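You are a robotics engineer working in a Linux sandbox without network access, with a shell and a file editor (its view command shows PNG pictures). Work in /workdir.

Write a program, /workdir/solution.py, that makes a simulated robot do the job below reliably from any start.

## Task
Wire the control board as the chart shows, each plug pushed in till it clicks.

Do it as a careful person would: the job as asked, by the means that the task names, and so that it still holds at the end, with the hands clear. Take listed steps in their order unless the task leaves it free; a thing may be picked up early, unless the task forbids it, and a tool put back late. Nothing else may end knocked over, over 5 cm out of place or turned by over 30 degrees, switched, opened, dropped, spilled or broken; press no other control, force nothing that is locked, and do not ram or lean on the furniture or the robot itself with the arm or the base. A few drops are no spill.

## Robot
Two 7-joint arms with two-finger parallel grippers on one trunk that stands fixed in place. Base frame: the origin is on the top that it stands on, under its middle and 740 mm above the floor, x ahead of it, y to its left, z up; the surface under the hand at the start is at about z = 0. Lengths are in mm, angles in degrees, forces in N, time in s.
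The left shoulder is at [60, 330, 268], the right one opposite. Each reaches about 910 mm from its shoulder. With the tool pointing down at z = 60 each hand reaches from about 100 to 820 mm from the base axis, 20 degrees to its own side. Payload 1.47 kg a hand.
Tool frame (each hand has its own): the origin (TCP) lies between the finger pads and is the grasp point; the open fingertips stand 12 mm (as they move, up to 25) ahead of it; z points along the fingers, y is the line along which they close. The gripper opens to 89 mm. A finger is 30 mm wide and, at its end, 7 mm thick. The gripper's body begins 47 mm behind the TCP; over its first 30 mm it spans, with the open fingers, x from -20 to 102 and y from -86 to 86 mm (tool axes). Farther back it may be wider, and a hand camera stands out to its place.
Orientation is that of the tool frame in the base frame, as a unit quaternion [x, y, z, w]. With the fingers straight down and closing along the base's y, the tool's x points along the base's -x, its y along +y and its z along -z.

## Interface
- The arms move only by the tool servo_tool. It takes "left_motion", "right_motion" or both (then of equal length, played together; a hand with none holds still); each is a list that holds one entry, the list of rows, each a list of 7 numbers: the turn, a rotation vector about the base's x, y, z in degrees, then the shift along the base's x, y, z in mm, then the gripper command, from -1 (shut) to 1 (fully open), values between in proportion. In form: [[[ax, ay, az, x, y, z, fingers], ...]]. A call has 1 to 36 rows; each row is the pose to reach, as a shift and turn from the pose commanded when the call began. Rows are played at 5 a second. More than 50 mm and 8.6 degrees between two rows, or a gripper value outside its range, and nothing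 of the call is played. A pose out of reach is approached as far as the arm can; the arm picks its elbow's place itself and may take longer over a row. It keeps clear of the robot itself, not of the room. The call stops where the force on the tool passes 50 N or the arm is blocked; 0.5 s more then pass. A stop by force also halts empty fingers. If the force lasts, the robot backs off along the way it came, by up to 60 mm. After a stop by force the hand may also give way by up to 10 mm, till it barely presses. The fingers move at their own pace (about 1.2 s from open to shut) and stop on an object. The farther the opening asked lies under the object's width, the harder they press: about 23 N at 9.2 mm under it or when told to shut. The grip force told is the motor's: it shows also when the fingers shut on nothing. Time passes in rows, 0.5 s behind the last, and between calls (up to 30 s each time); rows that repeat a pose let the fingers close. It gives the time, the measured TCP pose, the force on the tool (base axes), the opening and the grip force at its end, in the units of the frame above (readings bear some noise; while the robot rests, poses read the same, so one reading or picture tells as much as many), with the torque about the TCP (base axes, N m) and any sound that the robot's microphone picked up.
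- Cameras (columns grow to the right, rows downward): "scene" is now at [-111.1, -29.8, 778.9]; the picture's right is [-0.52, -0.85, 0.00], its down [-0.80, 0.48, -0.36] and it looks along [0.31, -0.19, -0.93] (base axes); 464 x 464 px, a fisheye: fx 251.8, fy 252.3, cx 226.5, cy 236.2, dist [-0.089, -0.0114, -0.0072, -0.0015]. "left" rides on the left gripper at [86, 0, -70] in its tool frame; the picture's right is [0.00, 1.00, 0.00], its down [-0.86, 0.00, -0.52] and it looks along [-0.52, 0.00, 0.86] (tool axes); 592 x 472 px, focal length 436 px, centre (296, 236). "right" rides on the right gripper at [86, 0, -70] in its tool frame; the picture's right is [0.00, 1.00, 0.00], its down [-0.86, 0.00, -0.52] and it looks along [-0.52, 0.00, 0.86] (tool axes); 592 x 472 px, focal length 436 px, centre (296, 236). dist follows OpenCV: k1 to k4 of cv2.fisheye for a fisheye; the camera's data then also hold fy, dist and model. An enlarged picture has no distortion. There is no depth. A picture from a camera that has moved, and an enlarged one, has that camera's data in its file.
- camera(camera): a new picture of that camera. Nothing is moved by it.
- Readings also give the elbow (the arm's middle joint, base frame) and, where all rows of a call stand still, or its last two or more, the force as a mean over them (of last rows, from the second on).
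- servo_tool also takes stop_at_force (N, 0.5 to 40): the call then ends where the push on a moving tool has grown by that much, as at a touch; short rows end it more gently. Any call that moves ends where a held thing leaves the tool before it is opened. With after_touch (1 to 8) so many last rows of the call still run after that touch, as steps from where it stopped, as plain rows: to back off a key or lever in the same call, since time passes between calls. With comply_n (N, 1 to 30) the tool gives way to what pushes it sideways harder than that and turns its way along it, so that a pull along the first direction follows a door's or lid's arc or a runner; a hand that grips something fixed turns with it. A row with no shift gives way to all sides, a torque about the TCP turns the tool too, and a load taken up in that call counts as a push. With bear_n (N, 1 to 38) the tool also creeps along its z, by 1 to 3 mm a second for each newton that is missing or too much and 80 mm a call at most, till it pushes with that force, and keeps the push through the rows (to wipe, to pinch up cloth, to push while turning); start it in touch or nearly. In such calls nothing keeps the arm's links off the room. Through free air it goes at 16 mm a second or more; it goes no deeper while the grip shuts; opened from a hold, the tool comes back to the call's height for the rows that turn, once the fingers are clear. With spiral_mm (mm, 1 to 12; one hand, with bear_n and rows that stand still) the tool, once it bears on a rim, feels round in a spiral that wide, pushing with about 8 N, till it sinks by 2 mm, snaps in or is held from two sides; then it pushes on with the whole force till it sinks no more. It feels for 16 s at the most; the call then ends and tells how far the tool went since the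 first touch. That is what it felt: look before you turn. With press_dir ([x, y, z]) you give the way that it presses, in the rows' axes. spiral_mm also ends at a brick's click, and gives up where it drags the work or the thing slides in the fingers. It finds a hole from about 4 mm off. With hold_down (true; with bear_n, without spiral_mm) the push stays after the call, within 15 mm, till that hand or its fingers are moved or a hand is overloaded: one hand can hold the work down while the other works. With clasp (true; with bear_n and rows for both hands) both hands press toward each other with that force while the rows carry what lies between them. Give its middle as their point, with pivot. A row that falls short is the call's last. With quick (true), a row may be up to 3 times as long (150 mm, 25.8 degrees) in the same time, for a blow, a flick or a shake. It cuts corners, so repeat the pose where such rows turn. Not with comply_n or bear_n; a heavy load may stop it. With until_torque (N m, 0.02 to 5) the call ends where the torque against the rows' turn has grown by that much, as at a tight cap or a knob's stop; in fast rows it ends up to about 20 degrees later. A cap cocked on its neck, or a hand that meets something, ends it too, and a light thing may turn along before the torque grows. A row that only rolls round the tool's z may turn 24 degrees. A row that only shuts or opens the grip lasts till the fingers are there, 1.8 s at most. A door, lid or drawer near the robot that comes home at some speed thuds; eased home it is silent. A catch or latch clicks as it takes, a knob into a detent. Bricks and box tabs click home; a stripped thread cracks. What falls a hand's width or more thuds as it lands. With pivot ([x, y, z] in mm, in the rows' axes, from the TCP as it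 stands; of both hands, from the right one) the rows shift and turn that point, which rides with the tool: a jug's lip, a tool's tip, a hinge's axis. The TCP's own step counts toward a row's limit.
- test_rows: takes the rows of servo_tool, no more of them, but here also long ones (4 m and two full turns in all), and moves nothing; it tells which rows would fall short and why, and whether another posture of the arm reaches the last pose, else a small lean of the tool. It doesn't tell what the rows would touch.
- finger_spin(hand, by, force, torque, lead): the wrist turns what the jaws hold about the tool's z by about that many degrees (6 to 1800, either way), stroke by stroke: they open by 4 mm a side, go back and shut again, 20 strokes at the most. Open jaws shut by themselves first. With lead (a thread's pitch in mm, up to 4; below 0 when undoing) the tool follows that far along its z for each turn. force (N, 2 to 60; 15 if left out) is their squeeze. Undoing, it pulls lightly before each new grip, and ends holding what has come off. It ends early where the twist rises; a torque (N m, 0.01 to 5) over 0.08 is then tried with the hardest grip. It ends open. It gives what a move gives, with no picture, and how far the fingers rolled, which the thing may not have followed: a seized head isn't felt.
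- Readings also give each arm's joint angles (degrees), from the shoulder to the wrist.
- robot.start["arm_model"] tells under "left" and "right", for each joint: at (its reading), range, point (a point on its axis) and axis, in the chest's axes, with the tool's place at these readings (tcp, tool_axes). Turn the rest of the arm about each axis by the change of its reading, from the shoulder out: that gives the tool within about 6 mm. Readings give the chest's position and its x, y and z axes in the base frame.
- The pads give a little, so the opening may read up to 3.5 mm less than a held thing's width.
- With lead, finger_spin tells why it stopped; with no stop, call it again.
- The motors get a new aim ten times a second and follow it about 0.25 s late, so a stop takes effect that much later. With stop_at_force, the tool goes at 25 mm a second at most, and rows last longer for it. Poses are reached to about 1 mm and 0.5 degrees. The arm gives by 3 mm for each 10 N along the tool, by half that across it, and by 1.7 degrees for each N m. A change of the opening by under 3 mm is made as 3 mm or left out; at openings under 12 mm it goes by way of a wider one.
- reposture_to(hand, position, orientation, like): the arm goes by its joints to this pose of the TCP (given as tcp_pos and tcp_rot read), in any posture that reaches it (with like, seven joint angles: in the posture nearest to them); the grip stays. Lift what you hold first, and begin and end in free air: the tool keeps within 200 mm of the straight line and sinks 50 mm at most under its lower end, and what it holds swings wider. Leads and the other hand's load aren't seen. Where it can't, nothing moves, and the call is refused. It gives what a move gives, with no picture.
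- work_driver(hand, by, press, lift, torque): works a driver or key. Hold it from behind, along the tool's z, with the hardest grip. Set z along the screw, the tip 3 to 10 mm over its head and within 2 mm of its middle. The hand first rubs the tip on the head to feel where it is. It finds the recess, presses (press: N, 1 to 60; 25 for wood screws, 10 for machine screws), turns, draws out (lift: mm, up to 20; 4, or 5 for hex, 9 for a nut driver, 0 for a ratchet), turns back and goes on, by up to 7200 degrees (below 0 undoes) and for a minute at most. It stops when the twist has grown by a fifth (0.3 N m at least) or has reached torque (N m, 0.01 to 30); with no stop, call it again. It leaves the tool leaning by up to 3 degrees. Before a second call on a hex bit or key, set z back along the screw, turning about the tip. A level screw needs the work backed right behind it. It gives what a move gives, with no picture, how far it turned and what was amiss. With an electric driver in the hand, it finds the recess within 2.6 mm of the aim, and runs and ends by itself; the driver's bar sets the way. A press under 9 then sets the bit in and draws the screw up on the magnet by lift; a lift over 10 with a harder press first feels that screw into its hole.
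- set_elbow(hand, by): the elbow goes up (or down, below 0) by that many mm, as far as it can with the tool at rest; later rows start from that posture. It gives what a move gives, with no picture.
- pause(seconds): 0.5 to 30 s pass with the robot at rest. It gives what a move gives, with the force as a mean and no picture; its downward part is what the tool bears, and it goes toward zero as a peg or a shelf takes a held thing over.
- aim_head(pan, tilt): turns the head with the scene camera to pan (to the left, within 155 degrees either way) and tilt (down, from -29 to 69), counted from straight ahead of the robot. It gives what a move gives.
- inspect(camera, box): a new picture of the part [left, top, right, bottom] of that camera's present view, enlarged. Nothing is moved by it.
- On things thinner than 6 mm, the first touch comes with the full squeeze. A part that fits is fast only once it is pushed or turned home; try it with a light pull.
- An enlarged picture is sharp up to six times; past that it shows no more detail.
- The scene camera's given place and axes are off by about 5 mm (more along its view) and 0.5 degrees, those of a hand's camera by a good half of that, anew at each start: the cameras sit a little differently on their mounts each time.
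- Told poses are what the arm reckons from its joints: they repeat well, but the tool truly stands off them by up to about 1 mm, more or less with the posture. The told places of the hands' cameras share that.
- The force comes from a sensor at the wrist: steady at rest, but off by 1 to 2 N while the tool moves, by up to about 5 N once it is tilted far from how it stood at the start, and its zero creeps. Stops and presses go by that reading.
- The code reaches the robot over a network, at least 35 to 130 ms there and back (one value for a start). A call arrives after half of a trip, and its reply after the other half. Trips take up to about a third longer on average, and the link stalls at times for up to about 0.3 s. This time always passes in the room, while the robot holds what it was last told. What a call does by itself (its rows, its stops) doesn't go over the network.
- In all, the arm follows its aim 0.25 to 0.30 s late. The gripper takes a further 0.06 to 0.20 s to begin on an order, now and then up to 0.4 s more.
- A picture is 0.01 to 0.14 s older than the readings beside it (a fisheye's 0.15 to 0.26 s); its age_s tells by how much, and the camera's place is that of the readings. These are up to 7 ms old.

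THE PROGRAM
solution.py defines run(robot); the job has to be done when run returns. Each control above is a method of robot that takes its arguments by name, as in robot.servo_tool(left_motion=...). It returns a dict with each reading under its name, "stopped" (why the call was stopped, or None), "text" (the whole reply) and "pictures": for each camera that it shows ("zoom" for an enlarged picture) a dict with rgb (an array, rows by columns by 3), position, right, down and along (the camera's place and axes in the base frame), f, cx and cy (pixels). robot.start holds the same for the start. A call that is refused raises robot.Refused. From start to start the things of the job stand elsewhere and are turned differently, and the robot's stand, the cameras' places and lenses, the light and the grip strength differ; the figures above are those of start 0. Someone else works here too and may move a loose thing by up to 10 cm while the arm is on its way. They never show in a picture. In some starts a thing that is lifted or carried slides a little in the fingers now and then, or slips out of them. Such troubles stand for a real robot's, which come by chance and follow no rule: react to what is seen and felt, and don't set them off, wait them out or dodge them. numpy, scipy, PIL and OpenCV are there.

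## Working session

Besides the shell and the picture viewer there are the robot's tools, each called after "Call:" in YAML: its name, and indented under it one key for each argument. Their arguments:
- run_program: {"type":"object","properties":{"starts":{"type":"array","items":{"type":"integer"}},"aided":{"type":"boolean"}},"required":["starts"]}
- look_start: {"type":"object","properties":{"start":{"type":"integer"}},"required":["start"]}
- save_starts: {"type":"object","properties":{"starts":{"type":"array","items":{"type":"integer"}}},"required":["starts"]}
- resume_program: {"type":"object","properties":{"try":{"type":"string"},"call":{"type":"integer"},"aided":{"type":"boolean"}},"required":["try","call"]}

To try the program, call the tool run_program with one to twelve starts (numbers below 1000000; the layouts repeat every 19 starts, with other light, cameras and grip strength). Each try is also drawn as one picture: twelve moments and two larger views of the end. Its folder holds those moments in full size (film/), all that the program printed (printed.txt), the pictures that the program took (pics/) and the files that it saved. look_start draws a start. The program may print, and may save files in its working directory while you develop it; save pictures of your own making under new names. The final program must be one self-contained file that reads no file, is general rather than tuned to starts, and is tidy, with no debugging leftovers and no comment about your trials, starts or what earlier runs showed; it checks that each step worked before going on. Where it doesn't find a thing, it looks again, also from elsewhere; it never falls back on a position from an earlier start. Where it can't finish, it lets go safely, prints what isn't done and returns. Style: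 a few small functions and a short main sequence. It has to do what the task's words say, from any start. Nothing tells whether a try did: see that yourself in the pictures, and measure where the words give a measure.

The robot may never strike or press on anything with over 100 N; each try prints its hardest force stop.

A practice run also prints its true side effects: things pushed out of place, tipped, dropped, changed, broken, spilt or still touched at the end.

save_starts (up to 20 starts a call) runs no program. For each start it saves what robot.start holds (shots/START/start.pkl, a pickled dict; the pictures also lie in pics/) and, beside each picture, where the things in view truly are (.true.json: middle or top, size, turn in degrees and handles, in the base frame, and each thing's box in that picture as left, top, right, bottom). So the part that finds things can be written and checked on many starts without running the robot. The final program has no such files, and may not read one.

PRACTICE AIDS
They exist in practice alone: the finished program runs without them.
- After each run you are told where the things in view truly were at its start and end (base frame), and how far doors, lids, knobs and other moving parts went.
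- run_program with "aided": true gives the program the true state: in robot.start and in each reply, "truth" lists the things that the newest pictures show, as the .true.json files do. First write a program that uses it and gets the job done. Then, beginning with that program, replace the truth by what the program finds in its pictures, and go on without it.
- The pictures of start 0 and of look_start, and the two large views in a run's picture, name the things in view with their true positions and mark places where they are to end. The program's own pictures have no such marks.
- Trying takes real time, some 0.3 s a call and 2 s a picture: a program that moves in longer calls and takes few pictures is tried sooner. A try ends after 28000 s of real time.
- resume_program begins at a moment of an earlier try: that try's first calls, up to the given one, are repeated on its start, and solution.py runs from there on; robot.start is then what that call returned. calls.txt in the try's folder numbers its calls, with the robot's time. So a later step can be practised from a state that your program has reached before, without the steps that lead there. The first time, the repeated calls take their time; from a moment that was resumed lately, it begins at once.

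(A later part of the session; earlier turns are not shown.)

```bash
cd /workdir && sed -n 745,1230p solution.py
```

```text
    def __init__(self, robot, name):
        self.robot, self.name, self.side = robot, name, 1 if name == "left" else -1
        self.mount, self.sockets, self.opening, self.parked = np.zeros(6), None, 89.0, False
        self.take_in(robot.start)
        self.aim, self.aim_rot = self.position, self.rot

    def take_in(self, reply):
        self.position = np.array(reply[self.name + "_tcp_pos"], float)
        self.rot = Rot.from_quat(reply[self.name + "_tcp_rot"]) * DOWN.inv()
        self.force = np.array(reply[self.name + "_contact_force"], float)
        self.gap, self.heard = reply[self.name + "_finger_gap"], reply.get("heard") or ""

    def move(self, position=None, rot=None, opening=None, step=40.0, rest=1, **options):
        """Goes straight to a pose by step mm a row and stays for rest rows; whether nothing stopped it."""
        position = self.aim if position is None else np.array(position, float)
        rot = self.aim_rot if rot is None else rot
        self.opening = self.opening if opening is None else opening
        whole = np.r_[(rot * self.aim_rot.inv()).as_rotvec(degrees=True), position - self.aim]
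        needed = np.ceil(max(np.linalg.norm(whole[:3]) / 8, np.linalg.norm(whole[3:]) / step))
        count = int(np.clip(needed, 1, 36 - rest))
        rows = [[*(whole * min(k / count, 1)).tolist(), 2 * self.opening / 89 - 1] for k in range(1, count + rest + 1)]
        reply = self.robot.servo_tool(**{self.name + "_motion": [rows]}, **options)
        self.take_in(reply)
        self.parked = False
        self.aim, self.aim_rot = (self.position, self.rot) if reply["stopped"] else (position, rot)
        return not reply["stopped"]

    def settle(self, position):
        """Goes to a place and corrects what is missing across the way of the push."""
        self.move(position, step=5)
        for _ in range(3):
            miss = position - self.position
            if np.linalg.norm(miss[1:]) > 0.5:
                self.move(self.aim + np.clip(0.7 * miss, -2, 2))

    def reach_over(self, position, rot, opening=None):
        if self.aim[2] > position[2] + 60:
            self.move([*position[:2], max(position[2], 150)], rot, opening, rest=0)
        self.move(position, rot, opening, rest=2)

    def pose_at(self, angles):
        model = self.robot.start["arm_model"][self.name]
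        point, rot = np.array(model["tcp"], float), Rot.from_matrix(np.array(model["tool_axes"]).T)
        for angle, at, on_axis, axis in list(zip(angles, model["at"], model["point"], model["axis"]))[::-1]:
            joint = Rot.from_rotvec(np.array(axis) * (angle - at), degrees=True)
            point, rot = joint.apply(point - on_axis) + on_axis, joint * rot
        return dict(position=(point + self.robot.start["chest position"]).tolist(), orientation=rot.as_quat().tolist())

    def take_posture(self, angles):
        """Goes to these joint angles or, where the arm finds no way to them, to others nearby."""
        for near in angles + np.random.default_rng(0).uniform(-1, 1, (20, 7)) * np.linspace(0, 14, 20)[:, None]:
            with suppress(self.robot.Refused):
                self.take_in(self.robot.reposture_to(hand=self.name, like=near.tolist(), **self.pose_at(near)))
                self.aim, self.aim_rot = self.position, self.rot
                return
        raise Setback(f"the {self.name} arm finds no way into its posture")

    def rise(self):
        """Lets go and rises, opening wider on the way; if a cable holds the fingers, sinks and gives way to it."""
        if self.opening == 0:
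            self.move(opening=max(self.gap + 7, CABLE_OPENING), rest=0)
        narrow = self.opening
        for _ in range(4):
            low, zero = self.aim, self.force
            stages = [(z, opening) for z, opening in ((CARRY_HEIGHT, narrow), (130, 45)) if z > low[2] + 1]
            if all(self.move([*low[:2], z], None, opening, step=5, rest=0, stop_at_force=4) for z, opening in stages):
                return
            way = turn(heading(self.force - zero)).apply([12, 0, 0])
            self.move(low + way + [0, 0, 2], None, narrow, step=5, rest=0, stop_at_force=6)

    def park(self):
        """Leaves the scene camera's view of the leads."""
        if not self.parked:
            self.rise()
            self.move([382, 281 * self.side, 280], turn(0), rest=0)
            self.take_posture(PARKED)
            self.parked = True

    def look(self, point=None, half=40.0):
        """A view from the hand's camera; with a point, enlarged to half mm round it."""
        if point is None:
            return View(self.robot.camera(camera=self.name)["pictures"][self.name], self.mount)
        start = self.robot.start
        first = start["pictures"][self.name]
        moved = self.rot * DOWN * Rot.from_quat(start[self.name + "_tcp_rot"]).inv()
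        view = View(dict(first, position=self.position + moved.apply(first["position"] - start[self.name + "_tcp_pos"]),
                         **{key: moved.apply(first[key]) for key in ("right", "down", "along")}), self.mount)
        size = np.array(first["rgb"].shape[1::-1], float)
        reach = size / size[1] * half * view.f / np.linalg.norm(point - view.position)
        middle = np.clip(view.project(point), reach, size - reach)
        box = np.r_[middle - reach, middle + reach].round().tolist()
        return View(self.robot.inspect(camera=self.name, box=box)["pictures"]["zoom"], self.mount)


# ---------------------------------------------------------------- measuring the cameras and the board

def scene_pictures(robot):
    """Enlarged pictures of the table: all of it, then its left, right and middle."""
    lens = robot.camera(camera="scene")["pictures"]["scene"]
    axes = np.stack([lens["right"], lens["down"], lens["along"]], 1)
    matrix = np.array([[lens["f"], 0, lens["cx"]], [0, lens["fy"], lens["cy"]], [0, 0, 1]])
    pictures = []
    for near, far, y, half in ((0, 520, 30, 520), (110, 480, 330, 165), (110, 480, -270, 165), (110, 480, 30, 165)):
        seen = (grid([near, far], [y - half, y + half], [20]).reshape(-1, 3) - lens["position"]) @ axes
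        pixels = cv2.fisheye.distortPoints((seen[:, :2] / seen[:, 2:])[None], matrix, np.array(lens["dist"]))[0]
        box = np.r_[pixels.min(0), pixels.max(0)].tolist()
        pictures.append(robot.inspect(camera="scene", box=box)["pictures"]["zoom"])
    return pictures


def socket_pictures(hand, sockets):
    """Pictures of the sockets on a hand's side, from several places."""
    face, y = sockets[0, 0], np.clip(130 * hand.side, sockets[-1, 1] + 80, sockets[0, 1] - 80)
    pictures = []
    for back, aside, z, yaw in ((100, 70, 130, 0), (70, 60, 85, -35), (70, 0, 75, 0),
                                (70, -60, 85, 35), (100, -70, 130, 0)):
        hand.reach_over([face - back, y + aside * hand.side, z], turn(yaw * hand.side), 89)
        pictures.append(hand.look().picture)
    hand.park()
    return pictures


def calibrate(hand, sockets):
    """Finds the hand camera's mount and the sockets' places from views of their frames; whether it could."""
    pictures = socket_pictures(hand, sockets)
    sockets = find_board([View(picture) for picture in pictures], sockets[0], (48, 34))
    if sockets is None:
        return False

    def row(values):
        return np.stack([values[6] + ALONG * values[8], values[7] - ALONG + values[9:], 0 * ALONG + SOCKET_Z], 1)

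    def residuals(values):
        misses = [View(picture, values[:6]).project(row(values)[k]) - pixel for picture, k, pixel in seen]
        return np.r_[np.ravel(misses) / 0.7, (values - guess) / doubt]
    values = guess = np.r_[np.zeros(6), sockets[0, :2], np.zeros(15)]
    doubt = np.r_[[3] * 3, [0.3] * 3, 30, 30, 0.02, [0.5] * 14]
    for reach in (10, 5, 3):
        seen = []
        for view in (View(picture, values[:6]) for picture in pictures):
            for k, middle in enumerate(row(values)):
                found, match = find_socket(view, COLOURS[k], middle, reach)
                if match > 0.8:
                    seen.append((view.picture, k, view.project(found)))
        values = least_squares(residuals, values, loss="soft_l1").x
    hand.mount, hand.sockets = values[:6], row(values)
    return len(seen) >= 6


def scene_mount(pictures, sockets):
    """The scene camera's mount, from where it shows the sockets."""
    view = overhead([View(picture) for picture in pictures])
    found, match = zip(*[find_socket(view, colour, middle, 6) for colour, middle in zip(COLOURS, find_board([view]))])
    pixels = View(pictures[0]).project(np.array(found))

    def residuals(mount):
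        misses = (View(pictures[0], mount).project(sockets) - pixels)[np.array(match) > 0.6]
        return np.r_[misses.ravel() / 0.3, mount / [4, 4, 6, 0.4, 0.4, 0.4]]
    return least_squares(residuals, np.zeros(6), loss="soft_l1").x


# ---------------------------------------------------------------- the state of the job

class Job:
    """What is known of the board and the leads, and what has been tried on them."""

    def __init__(self, robot):
        self.robot, self.hands = robot, [Hand(robot, "left"), Hand(robot, "right")]
        self.sockets = self.face = self.mount = self.view = None
        self.seated, self.plugs, self.troubles, self.shifted = {}, [], [], Counter()

    def measure(self):
        """Unfolds the arms, finds the board and fixes the cameras on it."""
        for hand in self.hands:
            hand.take_posture(UNFOLD[0])
        for hand, angles in product(self.hands, UNFOLD[1:] + [PARKED]):
            hand.take_posture(angles)
        for pan, tilt in ((0, 62), (15, 55), (-15, 68)):
            self.robot.aim_head(pan=pan, tilt=tilt)
            pictures = scene_pictures(self.robot)
            sockets = find_board([overhead([View(picture) for picture in pictures])])
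            if sockets is not None and all(calibrate(hand, sockets) for hand in self.hands):
                break
        else:
            raise Setback("the board's sockets are not to be seen")
        share = ramp(sockets[:, 1:2], -130, 130)
        self.sockets = share * self.hands[0].sockets + (1 - share) * self.hands[1].sockets
        self.face, self.mount = self.sockets[:, 0].mean(), scene_mount(pictures, self.sockets)

    def survey(self):
        """Finds all plugs, in their sockets or loose, and which two make a lead."""
        view = overhead([View(picture, self.mount) for picture in scene_pictures(self.robot)])
        seated = [plug for plug in (plug_at(view, self.sockets, k) for k in range(len(NAMES))) if plug]
        self.view, self.seated = view, {plug.socket: plug for plug in seated}
        earlier, self.plugs = self.plugs, []
        for colour in TIP:
            plugs = [plug for plug in seated if plug.colour == colour]
            plugs += find_plugs(view, colour, self.face, plugs)
            if len(plugs) < COLOURS.count(colour):
                plugs += self.search(colour, plugs)
            if plugs:
                pair_plugs(view, plugs, earlier)
            self.plugs += plugs

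    def search(self, colour, known):
        """Looks with the hands' cameras for plugs that the scene camera does not show."""
        found = []
        for hand, y in product(self.hands, (100, 300)):
            if len(known + found) < COLOURS.count(colour):
                hand.reach_over([self.face - 100, y * hand.side, 220], turn(0), 89)
                found += find_plugs(overhead([hand.look()]), colour, self.face, known + found)
                hand.park()
        return found

    def is_home(self, plug):
        return plug.socket is not None and self.sockets[plug.socket, 0] - BODY[0] - plug.middle[0] < 2.5

    def unwired(self):
        homes = {plug.socket: plug for plug in self.plugs if self.is_home(plug)}
        return [(a, b) for a, b in WIRES if a not in homes or b not in homes or homes[a].mate is not homes[b]]

    def points(self, but):
        """Points (x, y, top, hardness) on the board's foot and on the leads, but for some plugs."""
        along = np.arange(self.sockets[-1, 1] - 50, self.sockets[0, 1] + 40, 3)
        foot = grid([self.face - 9, self.face + 12], along, [10], [1]).reshape(-1, 4)
        return np.concatenate([foot] + [plug.points() for plug in self.plugs if plug not in but])

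    def trouble_at(self, place):
        """What it costs to grip again where the fingers have already tried."""
        return 0.55 * BLOCKED * sum(np.linalg.norm((place - earlier)[:2]) < 12 for earlier in self.troubles)

    def hand_for(self, *places):
        return min(self.hands, key=lambda hand: stretch(hand.side, *places))


# ---------------------------------------------------------------- handling a plug

def close_look(hand, plug, eye):
    """The plug's pose from three close views; eye is where it was first seen from."""
    views = []
    for aside in (-35 * hand.side, 35 * hand.side, 0):
        rot = turn(plug.yaw + aside)
        hand.reach_over(plug.middle + rot.apply([-7, 0, 95]), rot, OPENING)
        views.append(hand.look(plug.middle, 36))
    sight = (plug.middle - eye) / (plug.middle - eye)[2]
    middles = plug.middle + grid(span(6, 1.5), span(6, 1.5), [0]) + np.outer([0, 4, 8, 12, 16, 20], sight)
    near = best_plug(views, plug.colour, middles, plug.yaw + span(12, 4))
    found = fit_plug(views, near, [4, 4, 4, 8, 12, 20])
    if near.score < 0.4 or found.score < 0.4:
        raise Setback("the plug is not where it was seen")
    return found


def pinch(hand, centre, yaw, opening, floor, width):
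    """Comes down round a thing, to a floor, and shuts on it; higher, if a cable lies in the way."""
    hand.reach_over([*centre[:2], CARRY_HEIGHT + 25], turn(yaw), opening)
    if np.linalg.norm(hand.position - hand.aim) > 4:
        raise Setback("out of reach")
    zero = hand.force
    free = hand.move([*centre[:2], FINGERTIP + floor], step=5, stop_at_force=8)
    if hand.position[2] > FINGERTIP + floor + 5:
        raise Setback("the fingers met something")
    if not free or hand.force[2] - zero[2] > 2:
        hand.move([*centre[:2], hand.position[2] + 0.7])
    hand.move(opening=0, rest=0)
    if hand.gap > width + 1.2 > 10:
        hand.move(opening=opening + 2, rest=0)
        hand.move([*centre[:2], FINGERTIP + floor + 4])
        hand.move(opening=0, rest=0)
    hand.move(rest=1)
    if not width - 1.5 < hand.gap < width + 1.2:
        raise Setback("the fingers did not shut on it")


def carry(hand, place, rot=None, strain=4.5):
    """Takes what is held to a place, and eases back if a cable draws tight."""
    start, width, zero = hand.aim, hand.gap, hand.force
    if not hand.move(place, rot, step=5, rest=0, stop_at_force=4.5) or np.linalg.norm(hand.force - zero) > strain:
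        back = start - hand.aim
        hand.move(hand.aim + back * 25 / max(np.linalg.norm(back), 25), step=8)
        raise Setback("a cable drew tight" if hand.gap > width - 1.5 else "it slipped from the fingers")


def lay_down(hand, place, rot):
    """Lays what is held on the table; where it cannot get to the place, where it is."""
    if hand.gap > 2:
        hand.move([*place[:2], hand.aim[2]], rot, step=5, rest=0, stop_at_force=4.5)
        hand.move([*hand.aim[:2], FINGERTIP + 3], step=5, rest=0, stop_at_force=4.5)


def in_hand(hand, plug):
    """The pose of a gripped plug in the hand's frame; the fingers square it."""
    pitch = np.degrees(np.arcsin(hand.rot.inv().apply(plug.axes[:, 0])[2]))
    return Plug(plug.colour, [*hand.rot.inv().apply(plug.middle - hand.position), 0, pitch, 0], plug.score)


def lined_up(held, socket, gap):
    """The hand's place and turn that put a held plug's tip level, a gap before a socket."""
    rot = turn(0, -np.clip(held.pose[4], -10, 10))
    return socket + [-gap, 0, SAG] - rot.apply(held.point([BODY[0] + TIP[held.colour], 0, 0])), rot


def take_aim(hand, held, socket):
    """Looks at the held plug and its socket together; gives both anew."""
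    hand.move(*lined_up(held, socket, 18), step=8, rest=3)
    yaw, pitch, roll = (hand.rot * turn(*held.pose[3:])).as_euler("ZYX", degrees=True)
    guess = Plug(held.colour, [*(hand.position + hand.rot.apply(held.middle)), yaw, -pitch, roll])
    view = hand.look(guess.point([8, 0, 0]), 29)
    seen = fit_plug([view], guess, [4, 1, 4, 0.2, 8, 0.2], held=True)
    hole, match = find_hole(view, held.colour, socket)
    if seen.score < 0.4 or abs(in_hand(hand, seen).pose[4]) > 15:
        raise Setback("the plug sits askew in the fingers")
    return in_hand(hand, seen), hole if match > 0.6 else socket


def push_home(hand, touch, depth, zero):
    """Pushes straight ahead till the plug clicks or will not go on; touch is the x where its tip meets the face."""
    line = hand.aim + [touch - hand.position[0], 0, 0]
    for ahead in range(4, 28, 3):
        hand.move(line + [ahead, 0, 0], step=1.5)
        went, push = hand.position[0] - touch, zero[0] - hand.force[0]
        clicked = "snap" in hand.heard and went > depth - 4
        if clicked or push > (12 if went < 1.5 else 26):
            break
    hand.move(line + [went if clicked else -3, 0, 0], step=3)
    return clicked


def plug_in(hand, held, socket):
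    """Brings a held plug before its socket, lines it up and pushes it home; feels for the hole if it misses."""
    place, rot = lined_up(held, socket, 20)
    carry(hand, [min(hand.aim[0], place[0] + 12), hand.aim[1], CARRY_HEIGHT])
    carry(hand, [*place[:2], CARRY_HEIGHT], rot)
    carry(hand, place)
    for attempt in range(3):
        held, hole = take_aim(hand, held, socket)
        place, rot = lined_up(held, hole, 3)
        hand.move(place - [7, 0, 0], rot, step=8, rest=0)
        hand.settle(place)
        zero = hand.force
        if attempt:
            hand.move(rest=2, bear_n=9, spiral_mm=2 + attempt, press_dir=[1, 0, 0])
        if "snap" in hand.heard or push_home(hand, place[0] + 3, TIP[held.colour], zero):
            return
    hand.move(place - [20, 0, 0], step=8)
    raise Setback("the plug did not click in")


def take_plug(job, hand, listed, back):
    """Grips a plug and draws it out of its socket, or from under a cable; gives its pose in the hand."""
    plug = close_look(hand, listed, job.view.position)
    floor = plug.middle[2] - 5 if plug.middle[2] > 7.5 else 1.2
    pinch(hand, plug.point([-back, 0, 0]), plug.yaw, OPENING, floor, 2 * BODY[1])
    held, points = in_hand(hand, plug), job.points(but=[listed])
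    ahead, aside = ((points[points[:, 3] < 1, :3] - plug.middle) @ turn(plug.yaw).as_matrix())[:, :2].T
    way = 32 - ahead[(ahead > 0) & (abs(aside) < 12)].min(initial=32)
    if listed.socket is not None:
        hand.move(hand.aim - [25, 0, 0], step=3, stop_at_force=20)
    elif way > 2:
        hand.move(hand.aim + turn(plug.yaw).apply([-way, 0, 1]), step=5, stop_at_force=4.5)
    return held


def move_plug(job, hand, move, back):
    """Takes a plug and puts it into its socket, or lays it at its place."""
    held = take_plug(job, hand, move.plug, back)
    if move.place:
        try:
            carry(hand, [*hand.aim[:2], CARRY_HEIGHT])
            carry(hand, [*move.place.point(-held.middle)[:2], CARRY_HEIGHT], turn(move.place.yaw))
        finally:
            lay_down(hand, hand.aim, hand.aim_rot)
        return
    origin = [min(hand.aim[0], job.face - 70), hand.aim[1]], hand.aim_rot
    try:
        plug_in(hand, held, hand.sockets[move.socket])
    except Setback:
        hand.move([*hand.aim[:2], CARRY_HEIGHT], step=5, rest=0, stop_at_force=4.5)
        lay_down(hand, *origin)
        raise


def do_tug(job, tug):
    """Pinches a cable and shifts it, to bring its plug into the open."""
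    job.troubles.append(tug.grip)
    hand = job.hand_for(tug.grip, tug.grip + tug.shift)
    yaw = (tug.yaw + tug.twist / 2 + 90) % 180 - 90 - tug.twist / 2
    pinch(hand, tug.grip, yaw, CABLE_OPENING, max(tug.grip[2] - 6, 0.3), 2 * CABLE_RADIUS)
    try:
        carry(hand, [*hand.aim[:2], CARRY_HEIGHT if tug.aloft else FINGERTIP + 8])
        carry(hand, hand.aim + tug.shift, turn(yaw + tug.twist), strain=1.5)
    finally:
        lay_down(hand, hand.aim, hand.aim_rot)


def do_move(job, move):
    """Makes a move; or, if the fingers cannot get at the plug, a tug toward it."""
    plug, goal = move.plug, move.place.middle if move.place else job.sockets[move.socket]
    cost, back = best_grip(job.points(but=[plug]), plug)
    cost += job.trouble_at(plug.middle) + 12 * ramp(abs(plug.yaw), 110, 130) + out_of_reach(plug.middle, goal)
    if cost >= BLOCKED and plug.socket is None and plug.mate:
        tug_cost, tug = best_tug(job, plug, goal)
        if tug and (cost > 2 * BLOCKED or tug_cost < cost):
            job.shifted[move.socket] += 0.5 * bool(move.place)
            do_tug(job, tug)
            return
    job.shifted[move.socket] += bool(move.place)
    try:
        move_plug(job, job.hand_for(plug.middle, goal), move, back)
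    except Setback:
        job.troubles.append(plug.middle)
        raise


def wire_board(job):
    job.measure()
    job.survey()
    for _ in range(ROUNDS):
        move = repair(job) or next_move(job)
        if not move:
            return
        try:
            do_move(job, move)
        except Setback as why:
            print("Looking again:", why)
        for hand in job.hands:
            hand.park()
        job.survey()


def run(robot):
    job = Job(robot)
    try:
        wire_board(job)
    except (Setback, robot.Refused) as why:
        print("Cannot go on:", why)
        for hand in job.hands:
            if hand.opening == 0:
                lay_down(hand, hand.aim, hand.aim_rot)
            hand.rise()
    for a, b in job.unwired():
        print("Not wired:", NAMES[a], "to", NAMES[b])
    if not job.unwired():
        print("The board is wired.")
```

View /workdir/start0/pics/000_scene.png

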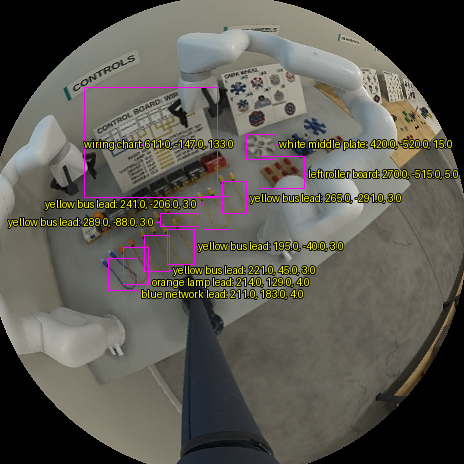

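```bash
cd /workdir && cp solution.py dev/final_031.py && ls dev | head -100 && ls runs | sed 's/_start.*//' | sort | uniq -c | tail -40 && ls runs/031_start77 runs/031_start77/pics | head -40
```

```text
__pycache__
act.py
act_021.py
act_027.py
act_dp.py
act_old.py
base.py
build.py
calls.py
e1.py
e2.py
ex.pkl
ex.py
final.py
final_022.py
final_031.py
firsts.py
flip.py
geo.py
h_a.png
h_b.png
h_c.png
kin.py
lay.py
ld.py
m1.png
m2.png
mont.py
off.py
plan.py
plan_021.py
plan_027.py
plan_dp.py
q1.py
q2.py
q3.py
reach.py
resume.py
rod.py
see.py
see_021.py
see_dp.py
see_old.py
shim.py
solution_shim.py
sub.py
sum.sh
sv.py
sv2.py
t1.py
t10.py
t11.py
t12.py
t13.py
t14.py
t15.py
t2.py
t3.py
t4.py
t5.py
t6.py
t7.py
t8.py
t9.py
v.png
v0.png
v1.py
v2.png
v2.py
v3.py
v4.py
xs.py
      1 002
      1 003
      2 004
      1 005
      1 006
      1 007
      1 008
      6 009
      1 010
      1 011
      1 012
      2 013
      2 014
      1 015
      4 016
      8 017
      7 018
      8 019
     10 020
     10 021
     12 022
      1 023
      1 024
      1 025
      1 026
      1 027
      1 028
      1 029
     12 030
     12 031
runs/031_start77:
calls.txt
film
film.png
log.txt
pics
printed.txt
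rec.pkl
solution.py

runs/031_start77/pics:
000_left.json
000_left.png
000_right.json
000_right.png
000_scene.json
000_scene.png
013_scene.json
013_scene.png
014_zoom.json
014_zoom.png
015_zoom.json
015_zoom.png
016_zoom.json
016_zoom.png
017_zoom.json
017_zoom.png
020_left.json
020_left.png
023_left.json
023_left.png
025_left.json
025_left.png
027_left.json
027_left.png
030_left.json
030_left.png
036_right.json
036_right.png
038_right.json
```

View /workdir/runs/031_start77/pics/013_scene.png

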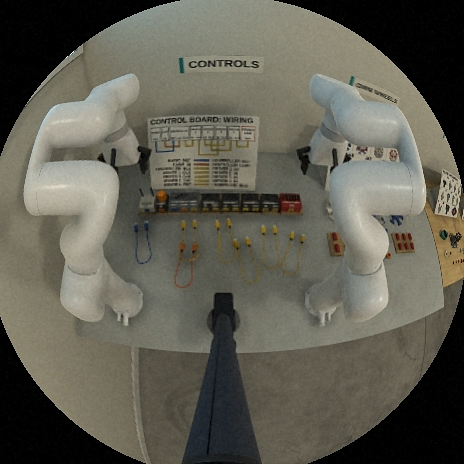

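```bash
cd /workdir && ls pics shots | head -60; ls runs/00[1-9]*/pics | head -60; python3 -c "
import json,glob
for f in sorted(glob.glob('shots/*/*.true.json'))[:1]+sorted(glob.glob('shots/*/pics/*scene.true.json'))[:1]:
    print(f); print(open(f).read()[:2500])
"
```

```text
pics:

shots:
0
1
10
11
12
13
14
15
16
17
18
2
3
4
5
6
7
8
9
runs/002_start0/pics:
000_left.json
000_left.png
000_right.json
000_right.png
000_scene.json
000_scene.png
002_right.json
002_right.png
004_right.json
004_right.png
005_zoom.json
005_zoom.png
007_right.json
007_right.png
008_zoom.json
008_zoom.png
012_left.json
012_left.png
014_left.json
014_left.png
016_left.json
016_left.png
020_scene.json
020_scene.png
021_zoom.json
021_zoom.png

runs/003_start0/pics:
000_left.json
000_left.png
000_right.json
000_right.png
000_scene.json
000_scene.png
009_scene.json
009_scene.png
011_scene.json
011_scene.png
013_scene.json
013_scene.png
020_scene.json
020_scene.png

runs/004_start0/pics:
000_left.json
000_left.png
000_right.json
000_right.png
000_scene.json
000_scene.png
004_right.json
004_right.png
007_right.json
007_right.png
009_right.json
009_right.png
011_right.json
011_right.png
014_right.json
shots/0/pics/000_scene.true.json
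{"time_s": 0.0, "things": [{"name": "blue network lead", "centre": [211.0, 183.0, 4.0], "corners": [[157.0, 184.0, 6.0], [175.0, 147.0, 6.0], [282.0, 187.0, 6.0], [268.0, 227.0, 6.0]], "top_z": 7.0, "box": [108, 258, 137, 290]}, {"name": "orange lamp lead", "centre": [214.0, 129.0, 4.0], "corners": [[161.0, 147.0, 2.0], [170.0, 106.0, 2.0], [285.0, 109.0, 6.0], [280.0, 152.0, 7.0]], "top_z": 7.0, "box": [123, 247, 148, 284]}, {"name": "yellow bus lead", "centre": [221.0, 45.0, 3.0], "corners": [[173.0, 28.0, 2.0], [287.0, 18.0, 6.0], [291.0, 60.0, 6.0], [172.0, 69.0, 2.0]], "top_z": 6.0, "box": [144, 235, 169, 271]}, {"name": "yellow bus lead", "centre": [195.0, -40.0, 3.0], "corners": [[145.0, -19.0, 2.0], [149.0, -60.0, 2.0], [263.0, -63.0, 6.0], [264.0, -21.0, 6.0]], "top_z": 6.0, "box": [167, 229, 194, 264]}, {"name": "yellow bus lead", "centre": [289.0, -88.0, 3.0], "corners": [[248.0, -118.0, 2.0], [270.0, -141.0, 2.0], [328.0, -20.0, 6.0], [323.0, -21.0, 6.0]], "top_z": 6.0, "box": [160, 213, 199, 226]}, {"name": "yellow bus plug", "centre": [347.0, -18.0, 6.0], "size": [14.0, 12.0, 40.0], "yaw": -84.0, "tilt": 90, "foot_top_z": [0.0, 12.0]}, {"name": "yellow bus plug", "centre": [351.0, -60.0, 6.0], "size": [14.0, 12.0, 40.0], "yaw": -84.0, "tilt": 90, "foot_top_z": [0.0, 12.0]}, {"name": "yellow bus lead", "centre": [241.0, -206.0, 3.0], "corners": [[194.0, -225.0, 2.0], [308.0, -230.0, 6.0], [310.0, -188.0, 6.0], [191.0, -183.0, 2.0]], "top_z": 6.0, "box": [203, 196, 229, 229]}, {"name": "yellow bus plug", "centre": [329.0, -189.0, 6.0], "size": [14.0, 12.0, 40.0], "yaw": -93.0, "tilt": 90, "foot_top_z": [0.0, 12.0]}, {"name": "yellow bus plug", "centre": [327.0, -231.0, 6.0], "size": [14.0, 12.0, 40.0], "yaw": -93.0, "tilt": 90, "foot_top_z": [0.0, 12.0]}, {"name":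 "yellow bus lead", "centre": [265.0, -291.0, 3.0], "corners": [[215.0, -300.0, 2.0], [326.0, -328.0, 6.0], [336.0, -287.0, 6.0], [221.0, -259.0, 2.0]], "top_z": 6.0, "box": [222, 181, 246, 213]}, {"name": "yellow bus plug", "centre": [355.0, -292.0, 6.0], "size": [14.0, 12.0, 40.0], "yaw": -104.0, "tilt": 90, "foot_top_z": [0.0, 12.0]}, {"name": "yellow bus plug", "centre": [344.0, -333.0, 6.0], "size": [14.0, 12.0, 40.0], "yaw": -104.0, "tilt": 90, "foot_top_z": [0.0, 12.0]}, {"name": "wiring chart", "centre": [611.0, -147.0, 133.0], "size": [420.0, 193.0, 265.0], "yaw": -91.0, "tilt": 0, "foot_top_z": [0.0, 265.0], "box": [84, 87, 217, 197]}, {"name": "white middle plate", "centre":
```

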